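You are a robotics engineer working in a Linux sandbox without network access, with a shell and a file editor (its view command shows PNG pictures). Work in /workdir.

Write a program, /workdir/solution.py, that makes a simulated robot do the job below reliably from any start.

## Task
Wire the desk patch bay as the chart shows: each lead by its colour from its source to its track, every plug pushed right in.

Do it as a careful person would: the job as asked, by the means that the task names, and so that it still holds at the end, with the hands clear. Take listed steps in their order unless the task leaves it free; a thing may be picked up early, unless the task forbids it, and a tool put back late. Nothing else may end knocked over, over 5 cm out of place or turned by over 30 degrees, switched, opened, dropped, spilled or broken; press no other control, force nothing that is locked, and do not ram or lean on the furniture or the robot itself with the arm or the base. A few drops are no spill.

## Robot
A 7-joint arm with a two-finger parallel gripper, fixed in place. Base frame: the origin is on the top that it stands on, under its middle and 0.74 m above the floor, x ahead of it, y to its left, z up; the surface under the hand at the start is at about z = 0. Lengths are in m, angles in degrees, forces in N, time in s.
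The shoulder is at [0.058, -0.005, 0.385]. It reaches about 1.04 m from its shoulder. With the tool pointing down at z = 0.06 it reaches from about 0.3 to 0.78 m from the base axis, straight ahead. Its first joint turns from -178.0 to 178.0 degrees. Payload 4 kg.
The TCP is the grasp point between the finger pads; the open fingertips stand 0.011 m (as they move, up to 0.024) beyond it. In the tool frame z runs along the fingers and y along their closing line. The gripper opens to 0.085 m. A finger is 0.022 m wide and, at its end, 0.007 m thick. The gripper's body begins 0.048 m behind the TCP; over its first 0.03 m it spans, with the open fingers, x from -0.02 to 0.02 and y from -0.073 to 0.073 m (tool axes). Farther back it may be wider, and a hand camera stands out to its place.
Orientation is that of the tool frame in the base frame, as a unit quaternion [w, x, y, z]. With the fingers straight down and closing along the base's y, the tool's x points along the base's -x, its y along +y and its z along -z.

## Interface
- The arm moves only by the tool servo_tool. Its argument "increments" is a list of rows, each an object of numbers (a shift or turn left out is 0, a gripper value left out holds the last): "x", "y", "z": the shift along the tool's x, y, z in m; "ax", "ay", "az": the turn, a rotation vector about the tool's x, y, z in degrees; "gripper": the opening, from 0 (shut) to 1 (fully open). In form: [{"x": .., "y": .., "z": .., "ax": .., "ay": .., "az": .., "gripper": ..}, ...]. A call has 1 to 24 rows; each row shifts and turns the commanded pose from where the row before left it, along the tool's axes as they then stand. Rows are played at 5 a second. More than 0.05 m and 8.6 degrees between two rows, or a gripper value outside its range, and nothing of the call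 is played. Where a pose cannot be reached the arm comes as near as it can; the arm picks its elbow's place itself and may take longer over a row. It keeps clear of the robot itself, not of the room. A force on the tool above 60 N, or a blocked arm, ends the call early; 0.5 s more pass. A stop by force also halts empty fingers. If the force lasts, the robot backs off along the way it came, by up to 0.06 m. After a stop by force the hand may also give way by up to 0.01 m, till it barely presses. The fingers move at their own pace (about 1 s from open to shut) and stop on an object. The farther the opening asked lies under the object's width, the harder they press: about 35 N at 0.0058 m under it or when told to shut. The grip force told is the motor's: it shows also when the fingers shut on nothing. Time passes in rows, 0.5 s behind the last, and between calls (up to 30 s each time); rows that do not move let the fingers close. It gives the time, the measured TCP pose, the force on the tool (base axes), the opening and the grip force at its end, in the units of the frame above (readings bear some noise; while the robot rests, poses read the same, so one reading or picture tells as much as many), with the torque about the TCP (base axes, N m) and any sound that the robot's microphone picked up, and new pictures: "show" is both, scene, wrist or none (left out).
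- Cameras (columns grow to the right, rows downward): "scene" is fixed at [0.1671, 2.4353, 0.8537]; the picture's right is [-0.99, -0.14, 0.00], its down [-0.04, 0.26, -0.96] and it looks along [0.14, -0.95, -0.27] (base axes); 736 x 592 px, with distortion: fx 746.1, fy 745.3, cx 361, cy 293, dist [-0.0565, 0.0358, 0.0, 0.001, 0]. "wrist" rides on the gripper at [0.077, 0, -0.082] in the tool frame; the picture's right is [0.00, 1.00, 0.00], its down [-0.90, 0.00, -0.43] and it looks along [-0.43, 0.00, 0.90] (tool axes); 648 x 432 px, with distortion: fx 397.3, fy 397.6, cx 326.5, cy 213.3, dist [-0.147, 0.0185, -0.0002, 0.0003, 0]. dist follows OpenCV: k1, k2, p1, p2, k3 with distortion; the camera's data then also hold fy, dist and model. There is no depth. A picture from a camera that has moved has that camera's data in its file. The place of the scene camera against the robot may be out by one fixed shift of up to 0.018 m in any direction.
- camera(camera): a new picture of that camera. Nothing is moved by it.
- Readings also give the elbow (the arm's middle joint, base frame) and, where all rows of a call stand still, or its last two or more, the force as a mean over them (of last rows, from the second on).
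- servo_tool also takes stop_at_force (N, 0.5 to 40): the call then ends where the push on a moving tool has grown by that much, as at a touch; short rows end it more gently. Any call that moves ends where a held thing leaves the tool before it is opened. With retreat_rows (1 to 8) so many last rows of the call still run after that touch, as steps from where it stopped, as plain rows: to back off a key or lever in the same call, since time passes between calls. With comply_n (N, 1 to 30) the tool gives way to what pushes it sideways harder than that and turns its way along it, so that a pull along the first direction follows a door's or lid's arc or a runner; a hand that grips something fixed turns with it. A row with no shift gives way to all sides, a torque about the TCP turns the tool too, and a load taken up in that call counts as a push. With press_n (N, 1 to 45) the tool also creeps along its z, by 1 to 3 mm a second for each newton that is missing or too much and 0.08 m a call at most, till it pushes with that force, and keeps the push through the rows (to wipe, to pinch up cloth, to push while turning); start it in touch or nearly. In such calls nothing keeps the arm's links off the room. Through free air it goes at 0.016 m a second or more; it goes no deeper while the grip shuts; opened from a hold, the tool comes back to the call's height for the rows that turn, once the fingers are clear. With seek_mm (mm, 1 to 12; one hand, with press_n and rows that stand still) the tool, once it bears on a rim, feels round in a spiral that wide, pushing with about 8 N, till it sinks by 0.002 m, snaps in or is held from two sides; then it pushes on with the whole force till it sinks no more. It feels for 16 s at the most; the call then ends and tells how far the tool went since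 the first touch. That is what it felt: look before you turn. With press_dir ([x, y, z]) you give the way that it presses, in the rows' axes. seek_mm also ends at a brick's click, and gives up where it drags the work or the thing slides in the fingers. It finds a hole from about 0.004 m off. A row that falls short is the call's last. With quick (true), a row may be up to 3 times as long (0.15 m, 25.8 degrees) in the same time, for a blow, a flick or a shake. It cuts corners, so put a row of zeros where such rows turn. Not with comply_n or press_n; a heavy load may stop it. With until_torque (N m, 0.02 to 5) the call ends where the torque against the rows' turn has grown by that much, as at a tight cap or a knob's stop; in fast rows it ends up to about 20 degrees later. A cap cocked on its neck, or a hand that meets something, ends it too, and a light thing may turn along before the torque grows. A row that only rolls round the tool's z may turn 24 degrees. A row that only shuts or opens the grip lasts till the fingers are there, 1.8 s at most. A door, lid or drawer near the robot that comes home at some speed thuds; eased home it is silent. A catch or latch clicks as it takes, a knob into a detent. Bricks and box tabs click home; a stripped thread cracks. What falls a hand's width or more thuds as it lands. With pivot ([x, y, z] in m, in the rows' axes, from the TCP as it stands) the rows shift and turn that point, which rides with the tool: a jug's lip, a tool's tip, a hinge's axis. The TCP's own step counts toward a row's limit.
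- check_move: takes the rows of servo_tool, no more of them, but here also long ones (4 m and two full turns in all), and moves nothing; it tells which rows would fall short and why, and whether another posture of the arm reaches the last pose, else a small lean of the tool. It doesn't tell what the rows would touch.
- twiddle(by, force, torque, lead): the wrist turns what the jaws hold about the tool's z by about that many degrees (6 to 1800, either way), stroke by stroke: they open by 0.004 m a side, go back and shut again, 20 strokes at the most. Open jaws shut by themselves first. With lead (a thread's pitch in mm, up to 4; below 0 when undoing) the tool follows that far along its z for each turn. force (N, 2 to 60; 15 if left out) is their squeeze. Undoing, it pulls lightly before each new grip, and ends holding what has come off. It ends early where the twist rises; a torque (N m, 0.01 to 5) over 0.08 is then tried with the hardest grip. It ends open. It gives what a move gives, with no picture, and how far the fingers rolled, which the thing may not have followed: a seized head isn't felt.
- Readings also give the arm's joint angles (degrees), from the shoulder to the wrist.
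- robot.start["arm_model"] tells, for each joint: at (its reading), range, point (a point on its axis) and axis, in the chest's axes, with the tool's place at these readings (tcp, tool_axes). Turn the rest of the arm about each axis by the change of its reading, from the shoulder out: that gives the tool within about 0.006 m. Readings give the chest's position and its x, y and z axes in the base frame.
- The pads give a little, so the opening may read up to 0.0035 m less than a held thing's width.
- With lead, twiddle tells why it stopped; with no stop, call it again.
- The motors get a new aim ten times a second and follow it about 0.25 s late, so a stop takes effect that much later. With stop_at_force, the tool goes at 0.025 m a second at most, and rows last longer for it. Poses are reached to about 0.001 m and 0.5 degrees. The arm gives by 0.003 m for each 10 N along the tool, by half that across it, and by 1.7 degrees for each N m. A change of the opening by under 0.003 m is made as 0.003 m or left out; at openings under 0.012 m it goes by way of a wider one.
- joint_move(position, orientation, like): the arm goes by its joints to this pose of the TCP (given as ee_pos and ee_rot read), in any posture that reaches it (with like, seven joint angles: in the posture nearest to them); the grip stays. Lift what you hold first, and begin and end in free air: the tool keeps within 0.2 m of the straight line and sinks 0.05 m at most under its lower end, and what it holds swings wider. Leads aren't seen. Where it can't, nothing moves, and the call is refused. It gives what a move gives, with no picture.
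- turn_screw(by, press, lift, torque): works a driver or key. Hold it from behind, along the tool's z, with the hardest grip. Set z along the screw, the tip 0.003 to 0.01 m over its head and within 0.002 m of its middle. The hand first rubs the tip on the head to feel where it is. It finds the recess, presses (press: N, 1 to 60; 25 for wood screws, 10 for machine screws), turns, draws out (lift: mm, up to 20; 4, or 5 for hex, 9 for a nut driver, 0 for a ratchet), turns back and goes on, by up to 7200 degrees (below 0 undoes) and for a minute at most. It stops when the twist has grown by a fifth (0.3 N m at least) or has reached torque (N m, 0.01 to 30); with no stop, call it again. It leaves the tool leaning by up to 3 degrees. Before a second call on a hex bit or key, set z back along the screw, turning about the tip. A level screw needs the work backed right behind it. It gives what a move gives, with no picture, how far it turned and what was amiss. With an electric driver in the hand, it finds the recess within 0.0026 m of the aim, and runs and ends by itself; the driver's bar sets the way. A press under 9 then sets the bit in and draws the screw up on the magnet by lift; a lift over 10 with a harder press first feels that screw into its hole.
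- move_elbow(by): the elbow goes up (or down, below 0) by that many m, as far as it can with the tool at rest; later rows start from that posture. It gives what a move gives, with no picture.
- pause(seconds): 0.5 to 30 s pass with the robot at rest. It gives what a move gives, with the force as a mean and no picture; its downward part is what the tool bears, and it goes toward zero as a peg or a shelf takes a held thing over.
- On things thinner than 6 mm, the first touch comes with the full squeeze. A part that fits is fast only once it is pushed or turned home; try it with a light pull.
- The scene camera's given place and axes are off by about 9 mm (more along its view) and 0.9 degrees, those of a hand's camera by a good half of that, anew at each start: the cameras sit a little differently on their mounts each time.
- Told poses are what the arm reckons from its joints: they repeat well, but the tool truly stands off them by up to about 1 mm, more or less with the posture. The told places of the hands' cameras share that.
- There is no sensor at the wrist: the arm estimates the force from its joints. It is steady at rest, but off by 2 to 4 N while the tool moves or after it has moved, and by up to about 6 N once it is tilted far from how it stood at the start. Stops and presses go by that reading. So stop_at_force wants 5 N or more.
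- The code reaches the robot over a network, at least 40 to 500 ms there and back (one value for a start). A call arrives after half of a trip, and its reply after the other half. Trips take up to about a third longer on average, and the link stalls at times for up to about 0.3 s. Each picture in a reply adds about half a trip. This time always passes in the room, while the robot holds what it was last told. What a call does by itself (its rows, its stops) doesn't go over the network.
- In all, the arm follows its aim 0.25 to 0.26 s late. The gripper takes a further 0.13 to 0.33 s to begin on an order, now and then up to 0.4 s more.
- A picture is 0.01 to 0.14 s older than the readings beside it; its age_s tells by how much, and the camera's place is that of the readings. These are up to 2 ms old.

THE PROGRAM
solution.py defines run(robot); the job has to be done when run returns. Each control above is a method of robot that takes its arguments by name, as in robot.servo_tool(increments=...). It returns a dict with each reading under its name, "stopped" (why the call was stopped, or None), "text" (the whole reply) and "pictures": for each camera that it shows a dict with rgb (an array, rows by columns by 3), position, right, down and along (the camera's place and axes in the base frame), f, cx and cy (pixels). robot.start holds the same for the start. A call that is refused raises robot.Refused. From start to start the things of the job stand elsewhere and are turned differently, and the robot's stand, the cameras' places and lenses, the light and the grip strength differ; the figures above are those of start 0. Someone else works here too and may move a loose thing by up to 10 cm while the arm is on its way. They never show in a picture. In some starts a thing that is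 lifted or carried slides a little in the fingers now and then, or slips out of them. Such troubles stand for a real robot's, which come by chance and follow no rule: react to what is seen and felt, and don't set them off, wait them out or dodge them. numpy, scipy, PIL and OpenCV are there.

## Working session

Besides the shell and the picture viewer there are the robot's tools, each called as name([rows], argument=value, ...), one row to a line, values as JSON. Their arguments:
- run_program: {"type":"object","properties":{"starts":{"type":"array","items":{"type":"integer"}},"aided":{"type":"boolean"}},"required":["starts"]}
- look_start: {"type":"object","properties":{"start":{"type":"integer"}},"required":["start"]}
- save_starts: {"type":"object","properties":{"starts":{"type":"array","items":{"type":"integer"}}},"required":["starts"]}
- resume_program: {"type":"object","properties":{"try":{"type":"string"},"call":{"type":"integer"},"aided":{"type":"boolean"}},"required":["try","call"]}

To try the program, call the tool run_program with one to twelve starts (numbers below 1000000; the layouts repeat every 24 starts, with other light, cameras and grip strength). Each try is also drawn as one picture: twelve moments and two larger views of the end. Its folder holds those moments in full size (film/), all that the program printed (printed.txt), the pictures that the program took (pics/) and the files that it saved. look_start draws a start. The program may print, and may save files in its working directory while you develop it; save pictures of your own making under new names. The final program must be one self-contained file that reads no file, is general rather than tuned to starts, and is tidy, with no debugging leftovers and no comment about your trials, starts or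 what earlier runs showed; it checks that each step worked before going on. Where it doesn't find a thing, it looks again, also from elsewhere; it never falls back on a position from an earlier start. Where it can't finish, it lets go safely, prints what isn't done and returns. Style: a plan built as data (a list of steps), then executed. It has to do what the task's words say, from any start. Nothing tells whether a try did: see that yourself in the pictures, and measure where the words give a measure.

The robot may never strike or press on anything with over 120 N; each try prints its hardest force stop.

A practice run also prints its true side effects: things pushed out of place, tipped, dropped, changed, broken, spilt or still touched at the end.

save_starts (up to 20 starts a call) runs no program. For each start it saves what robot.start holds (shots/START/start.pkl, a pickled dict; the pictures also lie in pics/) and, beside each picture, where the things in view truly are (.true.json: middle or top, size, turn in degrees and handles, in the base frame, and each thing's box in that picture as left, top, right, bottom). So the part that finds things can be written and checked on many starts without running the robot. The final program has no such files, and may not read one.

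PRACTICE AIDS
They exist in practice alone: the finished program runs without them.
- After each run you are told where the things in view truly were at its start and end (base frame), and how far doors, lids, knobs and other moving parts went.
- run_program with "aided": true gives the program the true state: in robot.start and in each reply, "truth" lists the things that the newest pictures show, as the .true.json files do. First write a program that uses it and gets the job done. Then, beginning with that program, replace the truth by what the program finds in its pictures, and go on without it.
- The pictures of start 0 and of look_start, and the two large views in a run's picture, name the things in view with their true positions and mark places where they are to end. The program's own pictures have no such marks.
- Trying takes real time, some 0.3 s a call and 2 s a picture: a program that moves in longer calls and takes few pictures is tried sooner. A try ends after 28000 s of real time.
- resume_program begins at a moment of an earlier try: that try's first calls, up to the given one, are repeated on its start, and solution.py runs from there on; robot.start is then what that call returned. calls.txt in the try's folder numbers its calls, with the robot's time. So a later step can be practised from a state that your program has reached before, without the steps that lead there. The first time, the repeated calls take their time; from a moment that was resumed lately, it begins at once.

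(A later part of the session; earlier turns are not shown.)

```bash
cd /workdir && sed -n 140,220p src/a_geom.py; cat src/b_arm.py
```

```text
        self.size = np.array(picture["rgb"].shape[1::-1])
        self.told_mount = tool.inverse() @ self.told(picture)
        self.error = Pose(np.zeros(3), np.eye(3))

    @staticmethod
    def told(picture):
        R = np.column_stack([picture["right"], picture["down"], picture["along"]])
        return Pose(picture["position"], Rotation.from_matrix(R).as_matrix())

    @property
    def mount(self):
        return self.told_mount @ self.error

    def pixels(self, points):
        """Pixels of points in the camera's frame; those behind or far aside land off the picture."""
        depth = np.maximum(points[..., 2], 1e-4)
        x, y = points[..., 0] / depth, points[..., 1] / depth
        r2 = x * x + y * y
        k1, k2, p1, p2, k3 = self.dist
        gain = 1 + r2 * (k1 + r2 * (k2 + r2 * k3))
        bent = np.stack([x * gain + 2 * p1 * x * y + p2 * (r2 + 2 * x * x),
                         y * gain + p1 * (r2 + 2 * y * y) + 2 * p2 * x * y], -1)
        return np.where(r2[..., None] < 3.0, bent * self.focal + self.centre, -1e3)

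    def rays(self, pixels):
        """Directions in the camera's frame, scaled to a depth of one."""
        pixels = np.asarray(pixels, float)
        matrix = np.diag([*self.focal, 1.0])
        matrix[:2, 2] = self.centre
        xy = cv2.undistortPointsIter(pixels.reshape(-1, 1, 2), matrix, self.dist, None, None,
                                     (cv2.TERM_CRITERIA_COUNT, 20, 0)).reshape(pixels.shape)
        return np.concatenate([xy, np.ones_like(xy[..., :1])], -1)

    def holds(self, pixels, border=0):
        return np.all((pixels >= border) & (pixels <= self.size - 1 - border), -1)


def sample(image, pixels):
    """The image's values at any array of pixels, interpolated."""
    pixels = np.asarray(pixels, np.float32)
    rows = pixels.reshape(-1, pixels.shape[-2] if pixels.ndim > 2 else 1, 2)
    parts = [cv2.remap(image, rows[i:i + 30000], None, cv2.INTER_LINEAR)
             for i in range(0, len(rows), 30000)]
    return np.concatenate(parts).reshape(pixels.shape[:-1] + image.shape[2:])


class View:
    """One picture of the hand camera."""

    def __init__(self, lens, picture, tool, gap):
        self.lens, self.tool, self.gap = lens, tool, gap
        self.told = lens.told(picture)
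        self.image = np.array(picture["rgb"], np.uint8)
        self.grey = self.rgb.mean(2)
        self.layers = {}

    @property
    def rgb(self):
        return self.image.astype(np.float32)

    @property
    def camera(self):
        return self.told @ self.lens.error

    def pixels(self, points):
        return self.lens.pixels(self.camera.into(points))

    def rays(self, pixels):
        return self.lens.rays(pixels) @ self.camera.R.T

    def on_level(self, pixels, z):
        eye, rays = self.camera.p, self.rays(pixels)
        return eye + rays * (z - eye[2]) / np.minimum(rays[..., 2:], -1e-3)


def level_grid(frame, xs, ys, z=0.0):
    """A grid of points in a frame's x-y plane, with rows along y."""
    x, y = np.meshgrid(xs, ys)
    return frame.out(np.stack([x, y, np.full_like(x, z)], -1))


# ---------------------------------------------------------------- the robot

FULL_GAP = 0.085
PAD_HALF = 0.011
PAD_END = 0.025
# Degrees that the wrist's joints should keep from their ends.
COMFORT = 10.0
# The robot's own mast, and what lies behind it, from the foot of its chest.
MAST = (-0.4, 0.0, 0.0), (-0.055, 0.188, 1.0)


class Halted(Exception):
    """A step did not work; it may be tried again."""


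def hand_boxes(gap):
    """The hand's shape in the tool frame at an opening, the two pads first."""
    g = gap / 2
    end = PAD_END - 0.057 * (1 - np.sqrt(1 - ((g - 0.006) / 0.057) ** 2))
    back = end - PAD_END
    sides = [((-PAD_HALF, g, end - 0.037), (PAD_HALF, g + 0.007, end)),
             ((-0.009, g + 0.007, end - 0.04), (0.009, g + 0.013, end - 0.006)),
             ((-0.015, g, back - 0.036), (0.015, g + 0.031, back - 0.013)),
             ((-0.019, g, -0.078), (0.019, 0.062 + g / 4, back - 0.036))]
    boxes = [Box(np.multiply(low, (1, s, 1)), np.multiply(high, (1, s, 1)))
             for low, high in sides for s in (1, -1)]
    camera = Pose((0.08, 0, -0.092), turn((0, 1, 0), -25.5))
    return boxes + [Box((-0.019, -0.043, -0.1), (0.019, 0.043, -0.048)),
                    Box((-0.056, -0.018, -0.121), (-0.03, 0.018, -0.082)),
                    Box((-0.016, -0.022, -0.021), (0.016, 0.022, 0.019), camera),
                    Box((-0.06, -0.008, -0.005), (0, 0.008, 0.005), camera),
                    Box((0.03, -0.05, -0.166), (0.079, 0.05, -0.141)),
                    Box((-0.038, -0.026, -0.26), (0.038, 0.026, -0.1)),
                    Box((-0.026, -0.038, -0.26), (0.026, 0.038, -0.1)),
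                    Box((-0.046, -0.046, -0.355), (0.046, 0.046, -0.26))]


class Joints:
    """A close model of the arm: a ball joint, an elbow and another ball joint."""

    SWIVELS = np.arange(-60.0, 61.0, 10.0)

    def __init__(self, start):
        model = start["arm_model"]
        points = np.array(model["point"]) + start["chest position"]
        tcp = np.array(model["tcp"]) + start["chest position"]
        self.shoulder = np.append(points[0, :2], points[1, 2])
        self.upper, self.lower, self.hand = (
            np.linalg.norm(a - b) for a, b in
            ((points[3], points[1]), (points[5], points[3]), (tcp, points[5])))
        self.low, self.high = np.array(model["range"], float).T
        self.at, self.axes, self.points = np.array(model["at"], float), unit(model["axis"]), points
        self.tool = Pose(tcp, np.transpose(model["tool_axes"]))
        self.twists = np.zeros((7, 4, 4))
        self.twists[:, :3, :3] = np.cross(np.eye(3), self.axes[:, None])
        self.twists[:, :3, 3] = np.cross(points, self.axes)
        self.mast = Box(*MAST, Pose(flat(start["chest position"]), np.eye(3)))

    def slack(self, q):
        return np.minimum(q - self.low, self.high - q)

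    def line(self, first, last, step):
        """Postures from one to another, at most step degrees apart."""
        count = int(np.abs(last - first).max() // step) + 2
        return np.clip(np.linspace(first, last, count), self.low + 1, self.high - 1)

    def ways(self, first, last, aside):
        """Yields lists of postures that lead from one to another; the wrist bends over in the arm's plane.

        The later ones turn the arm to the bearing aside before the wrist moves.
        """
        halfways = [([], first + (last - first) * ([share] * 4 + [0.5] * 3)) for share in (0.5, 1.0, 0.0)]
        for more in (0, 25, -25):
            arm = [aside + more, 20, 0, 80]
            halfways.append(([np.append(arm, first[4:])], np.append(arm, (first[4:] + last[4:]) / 2)))
        for before, halfway in halfways:
            if first[5] * last[5] < 0:
                straight = halfway * [1, 1, 0, 1, 0, 0, 1]
                yield [*before, *(straight + np.eye(7)[5] * 25 * np.sign(q[5]) for q in (first, last)), last]
            else:
                yield [*before, halfway, last]

    def chain(self, q):
        """At these joint angles: the tool's pose, the elbow's place, and how each joint moves them."""
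        turns = np.radians(q - self.at)[:, None, None]
        links = np.eye(4) + np.sin(turns) * self.twists + (1 - np.cos(turns)) * (self.twists @ self.twists)
        links = np.array(list(itertools.accumulate(links, np.matmul)))
        p, R = links[:, :3, 3], links[:, :3, :3]
        tool = Pose(p[-1], R[-1]) @ self.tool
        ways, points = (R @ self.axes[..., None])[..., 0], (R @ self.points[..., None])[..., 0] + p
        spins = R @ self.twists[:, :3, :3] @ R.transpose(0, 2, 1)
        moves = spins @ np.stack([tool.p - points, points[3] - points], -1)
        return tool, points[3], np.hstack([moves[..., 0] / self.hand, ways]).T, moves[:, 2, 1] * (np.arange(7) < 3)

    def step(self, q, pose, urge=0.0):
        """Joint angles nearer to a pose, clear of their ends, and by urge with a higher elbow."""
        tool, _, effect, lift = self.chain(q)
        miss = np.append((pose.p - tool.p) / self.hand, cv2.Rodrigues(pose.R @ tool.R.T)[0])
        inverse = np.linalg.solve(effect @ effect.T + 1e-3 * np.eye(6), effect).T
        ends = np.sign((self.low + self.high) / 2 - q) * np.maximum(30 - self.slack(q), 0)
        drift = ends * (0.1 + urge / 2) + lift * urge * 120
        return q + np.degrees(inverse @ miss) + drift - inverse @ (effect @ drift), np.linalg.norm(miss)

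    def relaxed(self, q):
        """The posture with the elbow raised if it has sunk to one side, and by how much."""
        pose, elbow, *_ = self.chain(q)
        better = q
        for _ in range(15):
            better = self.step(better, pose, 1.0)[0]
        gain = self.chain(better)[1][2] - elbow[2]
        return (better, gain) if gain > 0.015 else (q, 0.0)

    def leg(self, q, poses):
        """How many steps of a path may be made before the posture is seen to again."""
        motion = np.cumsum([a.angle_to(b) + 150 * np.linalg.norm(a.p - b.p)
                            for a, b in zip(poses, poses[1:])])
        return int(np.clip(np.sum(motion < min(self.slack(q)[[4, 6]].min() + 20, 110)), 3, 24))

    def track(self, q, path):
        """How many degrees the wrist has to spare as the joints follow a path from a posture; 0 if they can't."""
        poses, spare = along_path(path, 0.03, 7), 180.0
        while len(poses) > 1:
            q = self.relaxed(q)[0]
            count = self.leg(q, poses)
            for pose in poses[1:count + 1]:
                q, miss = self.step(self.step(q, pose)[0], pose)
                if miss > 0.04 or self.slack(q).min() < 3 or q[3] < 19:
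                    return 0.0
                spare = min(spare, *self.slack(q)[[4, 6]])
            poses = poses[count:]
        return spare

    def solve(self, p, R):
        """Joint angles by pose, elbow swivel and wrist flip; the reach to spare; the room to the mast."""
        span = p - self.hand * R[:, :, 2] - self.shoulder
        length = np.linalg.norm(span, axis=1)
        spare = self.upper + self.lower - length
        line = unit(span)
        length = np.clip(length, self.upper - self.lower + 1e-3, self.upper + self.lower - 1e-4)
        ahead = (self.upper ** 2 - self.lower ** 2 + length ** 2) / (2 * length)
        above = unit(UP - line * line[:, 2:])
        swivel = np.radians(self.SWIVELS)[None, :, None]
        aside = above[:, None] * np.cos(swivel) + np.cross(line, above)[:, None] * np.sin(swivel)
        elbow = (line * ahead[:, None])[:, None] + aside * np.sqrt(
            self.upper ** 2 - ahead ** 2)[:, None, None]
        upper, lower = unit(elbow), unit((line * length[:, None])[:, None] - elbow)
        hinge = unit(np.cross(upper, lower))
        lean = np.where(np.sum(flat(upper) * np.cross(hinge, UP), -1) < 0, -1.0, 1.0)
        q1 = bearing(upper * lean[..., None])
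        q2 = lean * between(upper, UP)
        pivot = heading(q1 + 90)
        q3 = np.degrees(np.arctan2(np.sum(np.cross(hinge, pivot) * upper, -1),
                                   np.sum(hinge * pivot, -1)))
        forearm = np.stack([np.cross(hinge, lower), hinge, lower], -2)
        wrist = forearm @ (R * [-1.0, -1.0, 1.0])[:, None]
        q5 = -np.degrees(np.arctan2(wrist[..., 1, 2], wrist[..., 0, 2]))
        q6 = np.degrees(np.arccos(np.clip(wrist[..., 2, 2], -1, 1)))
        q7 = -np.degrees(np.arctan2(wrist[..., 2, 1], -wrist[..., 2, 0]))
        arm = [q1, q2, q3, between(upper, lower)]
        links = self.shoulder + elbow + np.multiply.outer((0.0, 0.1, 0.2, 0.3), lower)
        room = (self.mast.distance(links) - 0.055 - 0.04 * ramp(links[..., 2], 0.68, 0.74)).min(0)
        return np.stack([np.stack(arm + [q5, q6, q7], -1),
                         np.stack(arm + [wrap(q5 + 180), -q6, wrap(q7 + 180)], -1)], 2), spare, room

    def ease(self, p, R):
        """How comfortably each pose is reached, in degrees to spare; below zero it is not."""
        q, spare, room = self.solve(p, R)
        slack = np.minimum(self.slack(q)[..., 0, [1, 3, 5]].min(-1), 3 + 1000 * room)
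        slack = (slack - np.maximum(np.abs(self.SWIVELS) - 30, 0) / 3).max(1)
        return np.min([slack - 3, (spare - 0.012) * 1000, self.forward(q) - 6], 0)

    def forward(self, q):
        """By pose: how far the upper arm leans toward the hand. Past upright the shoulder winds up."""
        return q[:, len(self.SWIVELS) // 2, 0, 1]

    def costs(self, p, R):
        """The joint angles and their cost, by pose, swivel and flip; 100 or more is out of reach."""
        q, spare, room = self.solve(p, R)
        slack = self.slack(q)
        stretch = (np.maximum(1 - spare / 0.06, 0) ** 2 + np.maximum(1.5 - self.forward(q) / 12, 0) ** 2
                   + 100.0 * ((spare < 0.012) | (self.forward(q) < 3)))
        return q, (np.sum(np.maximum(1 - slack / [40, 20, 40, 15, 60, 20, 60], 0) ** 2, -1)
                   + ((self.SWIVELS / 60) ** 2 + stretch[:, None] + 1.5 * ramp(room, 0.03, 0.0)
                      + 100.0 * (room < 0))[..., None]
                   + np.maximum(1 - np.abs(q[..., 5]) / 20, 0) ** 2 + 100.0 * (slack.min(-1) < 3))

    def strain(self, p, R, flipped=None):
        """By pose: the cost of its best posture, with a little more for a flip of the wrist."""
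        cost = self.costs(p, R)[1].min(1)
        if flipped is not None:
            cost[:, int(not flipped)] += 1.0
        return cost.min(1)

    def postures(self, path, margin):
        """Yields postures at a path's first pose, the elbow well up, from which the joints can follow it."""
        q, cost = (part[0] for part in self.costs(*stacked(path[:1])))
        cost = cost + [0.0, 1.0] + (self.SWIVELS[:, None] / 15) ** 2
        for flip in np.argsort(cost.min(0)):
            best = cost[:, flip].argmin()
            if cost[best, flip] < 100 and self.track(q[best, flip], path) > margin:
                yield q[best, flip]

    def manage(self, path, margin=0.0):
        return next(self.postures(path, margin), None) is not None

    def bent_over(self, pose):
        """Two poses at the same place: with the wrist straight, and with it bent the other way."""
        straight = pose.R[:, 2]
        for _ in range(5):
            q = self.solve(pose.p[None], axes(straight, pose.R[:, 0])[None])[0][0, len(self.SWIVELS) // 2, 0]
            straight = unit(straight + self.chain(q * (np.arange(7) < 5))[0].R[:, 2])
        axis, degrees = np.cross(pose.R[:, 2], straight), between(pose.R[:, 2], straight)
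        return [Pose(pose.p, turn(axis, degrees + more) @ pose.R) for more in (0, 20)]


class Arm:
    """Moves the tool by poses in the base frame, and takes the hand camera's pictures."""

    def __init__(self, robot):
        self.robot = robot
        self.note(robot.start)
        self.joints = Joints(robot.start)
        self.lens = Lens(robot.start["pictures"]["wrist"], self.pose)

    def note(self, reply):
        w, x, y, z = reply["ee_rot"]
        self.pose = Pose(reply["ee_pos"], Rotation.from_quat([x, y, z, w]).as_matrix())
        self.gap = reply["finger_gap"]
        self.force = np.array(reply["wrist_force"], float)
        self.angles = np.array(reply["joint angles"], float)
        return reply

    @staticmethod
    def rows(poses):
        rows = []
        for a, b in zip(poses, poses[1:]):
            step = a.inverse() @ b
            values = [*step.p, *Rotation.from_matrix(step.R).as_rotvec(degrees=True)]
            rows.append(dict(zip(("x", "y", "z", "ax", "ay", "az"), map(float, values))))
        return rows

    def servo(self, rows, **options):
        return self.note(self.robot.servo_tool(increments=rows, **options))

    def play(self, rows):
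        stopped = self.servo(rows)["stopped"]
        if stopped:
            raise Halted(f"a move was stopped: {stopped}")

    def follow(self, path, step=0.04, angle=8.0):
        """Goes through the poses with the elbow kept up; False if the arm falls short of them."""
        poses = along_path([self.pose, *path], step, angle)
        far, misses = len(poses) > 8, 0
        while len(poses) > 1 and misses < 3:
            rise = self.joints.relaxed(self.angles)[1] if far else 0.0
            if rise:
                self.note(self.robot.move_elbow(by=float(rise)))
            count = self.joints.leg(self.angles, poses)
            leg = poses[:count + 1]
            self.play(self.rows(leg))
            apart = [np.linalg.norm(self.pose.p - pose.p) / 0.015 + self.pose.angle_to(pose) / 5 for pose in leg]
            if apart[-1] < 1.5:
                poses = poses[count:]
            else:
                misses += 1
                poses = along_path([self.pose, *poses[min(np.argmin(apart) + 1, len(poses) - 1):]], step, angle)
        return misses < 3

    def move(self, path, **options):
        if not self.follow(path, **options):
            raise Halted("the arm fell short of its way")

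    def shift(self, by, step=0.01, **options):
        """Shifts the commanded pose, which under load is not the measured one."""
        return self.servo(self.rows(along_path([self.pose, self.pose + by], step, 8))[:24], **options)

    def can_follow(self, path, margin=0.0):
        if self.joints.track(self.angles, [self.pose, *path]) <= margin:
            return False
        poses = along_path([self.pose, *path], 0.5, 90)
        while len(poses) > 25:
            detours = [a.angle_to(b) + 200 * np.linalg.norm(a.p - b.p) for a, b in zip(poses, poses[2:])]
            del poses[1 + int(np.argmin(detours))]
        return "robot's body" not in self.robot.check_move(increments=self.rows(poses))["text"]

    def swing(self, posture):
        """Leads the tool the way that it takes when each joint turns evenly to a posture."""
        joints = self.joints
        for stop in joints.line(self.angles, posture, 50)[1:]:
            way = [joints.chain(q)[0] for q in joints.line(self.angles, stop, 7)[1:]]
            rows = self.rows(along_path([self.pose, *way], 0.045, 8))
            for first in range(0, len(rows), 24):
                self.play(rows[first:first + 24])
        return np.abs(self.angles - posture).max() < 45

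    def open_to(self, gap):
        return self.servo([{"gripper": float(np.clip(gap / FULL_GAP, 0, 1))}])

    def look(self, wait=1):
        reply = self.servo([{"x": 0.0}] * wait, show="wrist")
        return View(self.lens, reply["pictures"]["wrist"], self.pose, self.gap)

    def aimed(self, eye, target, up):
        """The tool's pose that puts the camera at eye, on target, with up at the picture's top."""
        down, left, along = axes(np.subtract(target, eye), -np.asarray(up, float)).T
        return Pose(eye, np.column_stack([-left, down, along])) @ self.lens.mount.inverse()
```

```bash
cd /workdir && cat src/g_room.py; awk 'length>120' core.py | wc -l; grep -n "def nearest" -A10 core.py
```

```text
# ---------------------------------------------------------------- free room and routes

PLATE = Box((-0.15, -0.22, 0.065), (0.12, 0.22, 0.1))
DANGLE = 0.33
PEG = np.outer([0.0, 0.009, 0.018, 0.028, 0.038], UP)


def nearest(points, things):
    """By point: how far it is from the points of these things."""
    return cKDTree(np.concatenate([[UP * 9.0], *things])).query(points)[0]


class Room:
    """What the hand has to keep clear of: solids, standing plugs, and the cables between them."""

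    def __init__(self, arm):
        self.arm = arm
        shoulder = arm.joints.shoulder
        self.solids = {"plate": PLATE,
                       "column": Box(flat(shoulder) - [0.05, 0.05, 0], shoulder + [0.05, 0.05, 0.06])}
        self.pegs, self.cords, self.tethers = {}, {}, {}
        self.shapes = {}
        self.front = np.zeros(3)
        self.perch = flat(shoulder) + unit(flat(arm.pose.p - shoulder)) * 0.46

    def add_bay(self, bay):
        self.solids.update(bay_solids(bay))
        foot, self.front = flat(self.arm.joints.shoulder), -bay.R[:, 1]
        self.perch = foot + unit(flat(bay.out((-0.1 * np.sign(bay.into(foot)[0]), -0.25, 0.0))) - foot) * 0.46

    def leads(self):
        return [*self.pegs.values(), *self.cords.values(), *self.tethers.values()]

    def shape(self, gap):
        """The hand's boxes, and points on the outlines of its fingers and of the rest."""
        key = round(gap, 3)
        if key not in self.shapes:
            boxes = hand_boxes(key)
            self.shapes[key] = boxes, [np.concatenate([box.edges(0.012) for box in part])
                                       for part in (boxes[:4], boxes[4:])]
        return self.shapes[key]

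    def clearance(self, p, R, gap):
        """By pose: the room round the fingers (the table left out), and round the rest of the hand."""
        result = []
        for k, outline in enumerate(self.shape(gap)[1]):
            points = outline @ R.transpose(0, 2, 1) + p[:, None]
            least = points[..., 2].min(1) if k else np.full(len(p), 1.0)
            for solid in self.solids.values():
                least = np.minimum(least, solid.distance(points).min(1))
            result.append(least)
        if "chart" in self.solids:
            joints = self.arm.joints
            wrist = p - joints.hand * R[:, :, 2]
            forearm = wrist + np.multiply.outer((0.0, 0.08, 0.16), unit(joints.shoulder + UP * 0.2 - wrist))
            result[1] = np.minimum(result[1], self.solids["chart"].distance(forearm).min(0) - 0.065)
        return result

    def distances(self, p, R, gap, things):
        """By pose and by point of these things: its distance from the hand."""
        points = np.concatenate([[UP * 9.0], *things])
        local = (points - p[:, None]) @ R
        return np.min([box.distance(local) for box in self.shape(gap)[0]], 0)

    def brush(self, p, R, gap):
        """By pose: how much the hand is in the way of the cables."""
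        return np.sqrt(ramp(self.distances(p, R, gap, self.cords.values()), 0.015, -0.01).sum(1) + 1) - 1

    def passable(self, path, gap, hang, things):
        """Whether a path is within easy reach and free."""
        p, R = stacked(along_path(path, 0.025, 8))
        ease = self.arm.joints.ease(p, R)
        return ease.min() >= min(0.0, ease[0] - 2, ease[-1] - 2) and self.free(p, R, gap, hang, things)

    def free(self, p, R, gap, hang, things):
        """Whether the hand, and what hangs so far below it, keep their distance at these poses."""
        rooms = [(np.minimum(np.minimum(*self.clearance(p, R, gap)), p[:, 2] - PAD_END), 0.025),
                 (self.distances(p, R, gap, things).min(1), 0.035)]
        if hang:
            below = p[:, None] - UP * np.linspace(0.05, hang - 0.03, 10)[:, None]
            rooms += [(nearest(below, things).min(1), 0.09), (self.solids["bay"].distance(below).min(1), 0.06),
                      (self.solids["column"].distance(below).min(1), 0.09)]
        return all(room.min() >= min(margin, room[0] - 0.004, room[-1] - 0.004) for room, margin in rooms)

    def eased(self, path):
        """The path with the hand leaning in or out where the arm would not reach it well."""
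        joints, leans = self.arm.joints, np.arange(-40, 41, 10)
        options = [Pose(pose.p, turn(np.cross(UP, pose.p - joints.shoulder), lean) @ pose.R)
                   for pose in path for lean in leans]
        cost = joints.strain(*stacked(options)).reshape(len(path), -1) + np.abs(leans) / 20
        return [options[k * len(leans) + best] for k, best in enumerate(cost.argmin(1))]

    def raised(self, pose, height, hang=0.0):
        """The pose lifted to a height, and drawn in or out to where the arm reaches it well.

        With a dangling lead the hand also comes upright, as far as the wrist allows.
        """
        joints = self.arm.joints
        pose = pose + UP * max(height - pose.p[2], 0.0)
        if hang:
            down = unit(unit(flat(pose.p - joints.shoulder)) * 0.55 * ramp(height, 0.42, 0.6) - UP)
            pose = Pose(pose.p, turn(np.cross(pose.R[:, 2], down), between(pose.R[:, 2], down)) @ pose.R)
        wrist = pose.p - joints.hand * pose.R[:, 2] - joints.shoulder
        near, far = (np.sqrt(max(r ** 2 - wrist[2] ** 2, 0.03)) for r in (0.36, 0.69))
        near = max(near, 0.1 + np.sqrt(max(joints.lower ** 2 - (joints.upper - wrist[2]) ** 2, 0.0)))
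        out = np.linalg.norm(wrist[:2])
        pose = pose + unit(flat(wrist)) * (np.clip(out, near, far) - out)
        return pose if joints.ease(*stacked([pose]))[0] > 2 else self.eased([pose])[0]

    def arc(self, start, goal, long_way):
        """Poses from start to goal that carry the wrist round the robot and turn the hand evenly."""
        joints = self.arm.joints

        def parts(pose):
            wrist = pose.p - joints.hand * pose.R[:, 2] - joints.shoulder
            R = turn(UP, -bearing(wrist)) @ pose.R
            tilt = unit(np.cross(-UP, R[:, 2])) * between(-UP, R[:, 2])
            yaw = bearing(Rotation.from_rotvec(-tilt, degrees=True).apply(R[:, 0]))
            return np.array([bearing(wrist), yaw, *tilt, np.linalg.norm(wrist[:2]), wrist[2]])

        first = parts(start)
        change = parts(goal) - first
        change[:2] = wrap(change[:2])
        change[1] -= 360 * np.sign(change[1]) * long_way
        count = max(int(np.abs(change[:5]).max() // 30) + 1, 4)
        poses = []
        for v in first + np.arange(1, count + 1)[:, None] / count * change:
            R = (turn(UP, v[0]) @ Rotation.from_rotvec(v[2:5], degrees=True).as_matrix()
                 @ axes(-UP, heading(v[1])))
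            wrist = joints.shoulder + heading(v[0]) * v[5] + UP * v[6]
            poses.append(Pose(wrist + joints.hand * R[:, 2], R))
        return poses

    def routes(self, start, goal, gap, hang):
        """Yields free paths from start to goal, the lowest and most direct first.

        Last come those that brush past cables on the way up or down.
        """
        leads, pegs, brushing = self.leads(), self.pegs.values(), []
        shapes = [(height, 0.0, 0.0) for height in (0.0, 0.16, 0.3, 0.42)]
        if hang:
            shapes = [(hang + extra, bow, hang) for extra in (0.04, 0.11, 0.18) for bow in (0.0, 0.08, 0.16)]
            shapes += [(hang + extra, 0.08, 0.0) for extra in (0.18, 0.11, 0.04)]
        for (height, bow, below), long_way in itertools.product(shapes, (False, True)):
            a, b = (self.raised(q, height, hang) if height else q for q in (start, goal))
            arc = self.arc(a, b, long_way)
            arc = [pose + self.front * bow * np.sin(np.pi * (k + 1) / len(arc)) for k, pose in enumerate(arc)]
            if self.passable([start, a, *arc, goal], gap, below, leads):
                yield long_way, [a, *arc, goal]
            elif height >= 0.3:
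                brushing.append((long_way, [a, *arc], below))
        for long_way, top, below in brushing:
            if self.passable(top, gap, below, leads) and all(
                    self.passable(leg, gap, 0.0, pegs) for leg in ([start, top[0]], [top[-1], goal])):
                yield long_way, [*top, goal]

    def best_routes(self, start, goal, gap, hang):
        """Yields a few of the routes, those that turn the hand the long way round last."""
        later, count = [], 0
        for long_way, route in self.routes(start, goal, gap, hang):
            count += not long_way
            if long_way:
                later.append(route)
            elif count <= 3:
                yield route
            if count >= 3 and len(later) >= 3:
                break
        yield from later[:3]

    def drive(self, goal, then, hang, margin=0.0):
        """Goes to goal without a change of posture, if the poses in then can follow."""
        arm = self.arm
        for _ in range(2):
            route = next((route for route in self.best_routes(arm.pose, goal, arm.gap, hang)
                          if arm.can_follow([*route, *then], margin)), None)
            if route is None:
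                break
            if arm.follow(route, step=0.025 if hang else 0.045):
                return True
        return False

    def perched(self, pose):
        """The pose in free air where the arm may swing to another posture, turned like this one."""
        turned = bearing(self.perch - self.arm.joints.shoulder) - bearing(pose.p - self.arm.joints.shoulder)
        return Pose(self.perch + UP * 0.45, axes(-UP, heading(bearing(pose.R[:, 1]) + 90 + turned)))

    def travel(self, goal, then=(), hang=0.0):
        """Goes to goal in a posture from which the poses in then can be followed.

        hang is the length of what dangles from the hand.
        """
        for margin in (COMFORT, 0.0) if then else (0.0,):
            postures = (posture for perch in (self.raised(goal, 0.42, hang), self.perched(goal))
                        for route in self.best_routes(perch, goal, self.arm.gap, hang)
                        for posture in self.arm.joints.postures([perch, *route, *then], margin))
            if self.drive(goal, then, hang, margin) or any(self.swing(posture, hang) and self.drive(goal, then, hang)
                                                           for posture in itertools.islice(postures, 2)):
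                return True
        return False

    def swing(self, posture, hang):
        """Lifts the hand and goes by the joints to a posture, if the way there is free."""
        arm, joints = self.arm, self.arm.joints
        if arm.pose.p[2] < 0.4:
            arm.follow([arm.pose + UP * 0.06 * (arm.pose.p[2] < 0.25), self.raised(arm.pose, 0.45, hang)], step=0.03)
        for stops in joints.ways(arm.angles, posture, bearing(self.perch - joints.shoulder)):
            legs = zip([arm.angles, *stops], stops)
            p, R = stacked([joints.chain(q)[0] for a, b in legs for q in joints.line(a, b, 5)])
            if p[:, 2].min() > min(p[0, 2] - 0.03, 0.36 if hang else 0.2) and self.free(p, R, arm.gap, 0.0, self.leads()):
                return [arm.swing(stop) for stop in stops][-1]
        return False

    def onward(self, grip, path):
        """The poses from a grip to the end of a path, with a dangling lead and in one posture."""
        for route in self.best_routes(grip.lifted, path[0], 2 * grip.radius, DANGLE):
            poses = [grip.lifted, *route, *path[1:]]
            if self.arm.joints.manage([grip.before, grip.pose, *poses]):
                return poses
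        return None

    def viewpoints(self, target, distances, elevations):
        """Free and reachable tool poses that see target above the fingers, the nearest first."""
        arm = self.arm
        poses = []
        for distance, elevation, side, roll in itertools.product(
                distances, np.radians(elevations), np.arange(0.0, 360.0, 30.0), np.arange(0.0, 360.0, 45.0)):
            way = heading(side) * np.cos(elevation) + UP * np.sin(elevation)
            eye, up = target + way * distance, turn(way, roll) @ -unit(heading(side) - way * (way @ heading(side)))
            if not any(solid.hides(eye, target + way * 0.02) for solid in self.solids.values()):
                poses.append(arm.aimed(eye, target - up * distance * 0.15, up))
        if not poses:
            return []
        p, R = stacked(poses)
        strain = arm.joints.strain(p, R, arm.angles[5] < 0)
        keep = np.flatnonzero((strain < 3) & (p[:, 2] > 0.08) & (R[:, 2, 2] < -0.4))
        cost = (strain + np.linalg.norm(p - arm.pose.p, axis=1) / 0.5
                + [pose.angle_to(arm.pose) / 120 for pose in poses])
        keep = keep[np.argsort(cost[keep])][:250]
        if len(keep):
            room = np.minimum(np.minimum(*self.clearance(p[keep], R[keep], arm.gap)),
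                              self.distances(p[keep], R[keep], arm.gap, self.leads()).min(1))
            keep = keep[room > 0.04]
        return [poses[k] for k in keep]
2
1051:def nearest(points, things):
1052-    """By point: how far it is from the points of these things."""
1053-    return cKDTree(np.concatenate([[UP * 9.0], *things])).query(points)[0]
1054-
1055-
1056-class Room:
1057-    """What the hand has to keep clear of: solids, standing plugs, and the cables between them."""
1058-
1059-    def __init__(self, arm):
1060-        self.arm = arm
1061-        shoulder = arm.joints.shoulder
```

```bash
cd /workdir && awk 'length>120 {print FILENAME": "FNR": "$0}' src/*.py; cat src/c_bay.py src/d_chart.py
```

```text
src/e_sight.py: 81:                         * ramp(strength, *((0.25, 0.65) if HUES[colour] < 90 else (0.18, 0.5))) * ramp(value, 0.04, 0.1))
src/g_room.py: 210:             if p[:, 2].min() > min(p[0, 2] - 0.03, 0.36 if hang else 0.2) and self.free(p, R, arm.gap, 0.0, self.leads()):

# ---------------------------------------------------------------- the patch bay

BAY_HEIGHT = 0.045
PITCH = 0.048
ROW_GAP = 0.064
RING = 0.0097
TRACK, SOURCE = 0, 1
SOCKETS = np.array([[((column - 2.5) * PITCH, (row - 0.5) * ROW_GAP, 0.0) for column in range(6)]
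                    for row in (TRACK, SOURCE)])


def level_frame(origin, degrees):
    return Pose(origin, axes(UP, heading(degrees)))


def find_rings(view):
    """Places where a bright ring on a dark ground lies at the bay's height."""
    below = view.on_level(view.lens.centre, BAY_HEIGHT)
    ticks = np.arange(-0.5, 0.5, 0.0015)
    grid = level_grid(level_frame(below, 0.0), ticks, ticks)
    shade = np.log(sample(view.grey, view.pixels(grid)) + 10)

    def around(radius):
        return np.array([ndimage.shift(shade, offset[:2] * radius / 0.0015, order=1, mode="nearest")
                         for offset in heading(np.arange(0.0, 360.0, 30.0))])

    score = np.sort(around(0.0065), 0)[1] - np.sort(around(0.0125), 0)[-4]
    score = cv2.GaussianBlur(score, (0, 0), 0.8)
    return grid[(score > 0.3) & (score == ndimage.maximum_filter(score, 11))]


def find_bay(view):
    """The bay's frame if the picture shows its sockets (it may be turned end for end), or None."""
    rings = find_rings(view)
    model = SOCKETS.reshape(-1, 3)
    best, most = None, 7
    for a, b in itertools.combinations(rings, 2):
        columns = round(np.linalg.norm(b - a) / PITCH)
        if not 2 <= columns <= 5 or abs(np.linalg.norm(b - a) / columns / PITCH - 1) > 0.06:
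            continue
        R = axes(UP, b - a)
        for first in SOCKETS[:, :6 - columns].reshape(-1, 3):
            frame = Pose((a + b) / 2 - R @ (first + [columns * PITCH / 2, 0, 0]), R)
            misses = np.linalg.norm(frame.out(model)[:, None] - rings, axis=2).min(1)
            hit = (misses < 0.009).reshape(2, 6)
            score = hit.sum() - misses[hit.ravel()].mean() * 50
            if hit[:, 0].any() and hit[:, 5].any() and score > most:
                best, most = frame, score
    return best


def ring_centre(view, frame, place, search):
    """The pixel of the middle of the ring near a place in the bay's frame, or None."""
    ticks = np.arange(-search - 0.013, search + 0.0131, 0.0005)
    spot = Pose(frame.out(place), frame.R)
    pixels = view.pixels(level_grid(spot, ticks, ticks))
    patch = np.log(sample(view.grey, pixels) + 10)
    radii = np.hypot(*np.mgrid[-24:25, -24:25]) * 0.0005
    template = ((radii < RING) & (radii > 0.002)).astype(np.float32)
    match = cv2.matchTemplate(patch, template, cv2.TM_CCOEFF_NORMED)
    _, quality, _, (i, j) = cv2.minMaxLoc(match)
    if not quality > 0.55:
        return None
    centre = np.array([ticks[i + 24], ticks[j + 24], 0.0])
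    spokes = heading(np.arange(0.0, 360.0, 10.0))
    reach = np.arange(0.0058, 0.0136, 0.0002)
    for _ in range(2):
        pixels = view.pixels(spot.out(centre + spokes[:, None] * reach[:, None]))
        profile = sample(view.grey, pixels)
        inner, outer = profile[:, :6].mean(1), profile[:, -6:].mean(1)
        share = (profile - outer[:, None]) / np.maximum(inner - outer, 1)[:, None]
        radius = reach[0] + 0.0002 * np.clip(share, 0, 1).sum(1)
        good = (inner > 1.4 * outer + 3) & view.lens.holds(pixels).all(1)
        terms = np.column_stack([spokes[:, :2], np.ones(len(spokes))])
        for limit in (0.001, 0.0005, 0.0004):
            if good.sum() < 24:
                return None
            fit = np.linalg.lstsq(terms[good], radius[good], rcond=None)[0]
            good &= np.abs(terms @ fit - radius) < limit
        centre[:2] += fit[:2]
    return view.pixels(spot.out(centre)) if abs(fit[2] - RING) < 0.001 else None


def calibrate(lens, views, frame):
    """Fits the bay's frame and the camera's seat to the rings; returns the frame and the count."""
    count = 0
    for search in (0.016, 0.004):
        seen = [(view.told, place, ring_centre(view, frame, place, search))
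                for view in views for place in SOCKETS.reshape(-1, 3)]
        seen = [s for s in seen if s[2] is not None]
        if len(seen) < 6:
            break
        (eyes, turns), places = stacked([s[0] for s in seen]), np.array([s[1] for s in seen])
        pixels = np.array([s[2] for s in seen])

        def parts(v):
            return level_frame(v[:3], v[3]), Pose(v[4:7], Rotation.from_rotvec(v[7:]).as_matrix())

        def misfit(v):
            bay, error = parts(v)
            told = np.einsum("ni,nij->nj", bay.out(places) - eyes, turns)
            return np.concatenate([(lens.pixels(error.into(told)) - pixels).ravel(), v[4:7] / 0.02,
                                   v[7:] / 0.03, [(v[2] - BAY_HEIGHT) / 0.002]])

        guess = np.concatenate([frame.p, [bearing(frame.R[:, 0])], np.zeros(6)])
        fit = least_squares(misfit, least_squares(misfit, guess, x_scale="jac").x, loss="soft_l1",
                            f_scale=0.7, x_scale="jac")
        frame, lens.error = parts(fit.x)
        count = int(np.sum(np.linalg.norm(fit.fun[:-7].reshape(-1, 2), axis=1) < 2))
    return frame, count


def facing_front(frame, views):
    """The frame with the tracks in front. Their label repeats itself from socket to socket."""
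    step, repeat = 0.0005, {}
    for side in (-1, 1):
        grid = level_grid(frame, np.arange(-0.14, 0.14, step), side * np.arange(0.047, 0.056, step))
        scores = []
        for view in views:
            pixels = view.pixels(grid)
            if view.lens.holds(pixels).all():
                strip = np.log(sample(view.grey, pixels) + 10)
                strip -= cv2.blur(strip, (31, 1))
                scores.append(max(np.corrcoef(strip[:, :-n].ravel(), strip[:, n:].ravel())[0, 1]
                                  for n in range(int(0.045 / step), int(0.051 / step))))
        repeat[side] = np.mean(scores) if scores else 0.0
    return frame if repeat[-1] >= repeat[1] else Pose(frame.p, turn(UP, 180) @ frame.R)


def bay_solids(frame):
    """The bay itself, the wall behind it with its shelf, and the back of the desk, where other things stand."""
    return {"bay": Box((-0.153, -0.069, -BAY_HEIGHT), (0.153, 0.069, 0.0), frame),
            "wall": Box((-2.0, 0.42, -1.0), (2.0, 1.0, 2.0), frame),
            "shelf": Box((-2.0, 0.22, 0.68), (2.0, 1.0, 2.0), frame),
            "back": Box((-2.0, 0.28, -1.0), (2.0, 1.0, 0.06), frame)}

# ---------------------------------------------------------------- the chart

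HUES = {"red": 2.0, "orange": 24.0, "yellow": 48.0, "green": 126.0, "blue": 223.0}
COLOURS = [*HUES, "white"]
CHART_LEAN = Pose(UP * 0.17, turn((1, 0, 0), 60))
DISCS = CHART_LEAN.out(SOCKETS * [0.062 / PITCH, 0.073 / ROW_GAP, 0.0])


def opened(image, width):
    """The image without the bright things that are narrower than width."""
    shape = cv2.MORPH_ELLIPSE if width < 20 else cv2.MORPH_RECT
    return cv2.morphologyEx(image, cv2.MORPH_OPEN, cv2.getStructuringElement(shape, (width, width)))


def find_chart(view, bay):
    """The chart's level frame behind the bay and the pixels of its twelve discs, or None."""
    value = cv2.GaussianBlur(view.rgb.max(2), (0, 0), 0.8)
    spots = (opened(value, 9) > 1.4 * opened(value, 31) + 5).astype(np.uint8)
    _, _, stats, centres = cv2.connectedComponentsWithStats(spots)
    centres = centres[stats[:, cv2.CC_STAT_AREA] < 900]
    if len(centres) < 12:
        return None
    tree = cKDTree(centres)
    feet = flat(level_grid(bay, np.arange(-0.25, 0.25, 0.006), np.arange(0.15, 0.5, 0.006)))
    feet, best, least = feet.reshape(-1, 3), None, np.inf
    for yaw in bearing(bay.R[:, 0]) + np.arange(-36.0, 37.0, 3.0):
        pixels = view.pixels(feet[:, None, None] + DISCS @ turn(UP, yaw).T)
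        misses = np.minimum(tree.query(pixels, distance_upper_bound=14)[0], 14).mean((1, 2))
        if misses.min() < least:
            best, least = [*feet[misses.argmin()], yaw], misses.min()

    def misfit(v):
        pixels = view.pixels(level_frame(v[:3], v[3]).out(DISCS))
        return (pixels - centres[tree.query(pixels)[1]]).ravel()

    fit = least_squares(misfit, best, loss="soft_l1", x_scale="jac")
    if np.abs(fit.fun).max() > 5:
        return None
    frame = level_frame(flat(fit.x[:3]), fit.x[3])
    return frame, centres[tree.query(view.pixels(level_frame(fit.x[:3], fit.x[3]).out(DISCS)))[1]]


def read_chart(view, discs, grey):
    """For each colour its columns (track, source), or None if a disc's colour is unclear."""
    rgb = sample(cv2.blur(view.rgb, (3, 3)), discs) / grey
    hue, strength, _ = np.moveaxis(cv2.cvtColor(rgb.astype(np.float32), cv2.COLOR_RGB2HSV), -1, 0)
    costs = np.stack([np.abs(wrap(hue - h)) / 20 + (strength < 0.3) for h in HUES.values()]
                     + [strength / 0.3], 1)
    columns = [linear_sum_assignment(cost)[1] for cost in costs]
    if max(cost[range(6), column].max() for cost, column in zip(costs, columns)) > 1:
        return None
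    return dict(zip(COLOURS, np.transpose(columns).tolist()))


def chart_solids(frame):
    return {"chart": Box((-0.21, -0.19, -0.02), (0.21, 0.12, 0.003), frame @ CHART_LEAN),
            "easel": Box((-0.16, -0.125, 0.0), (0.16, 0.1, 0.03), frame)}
```

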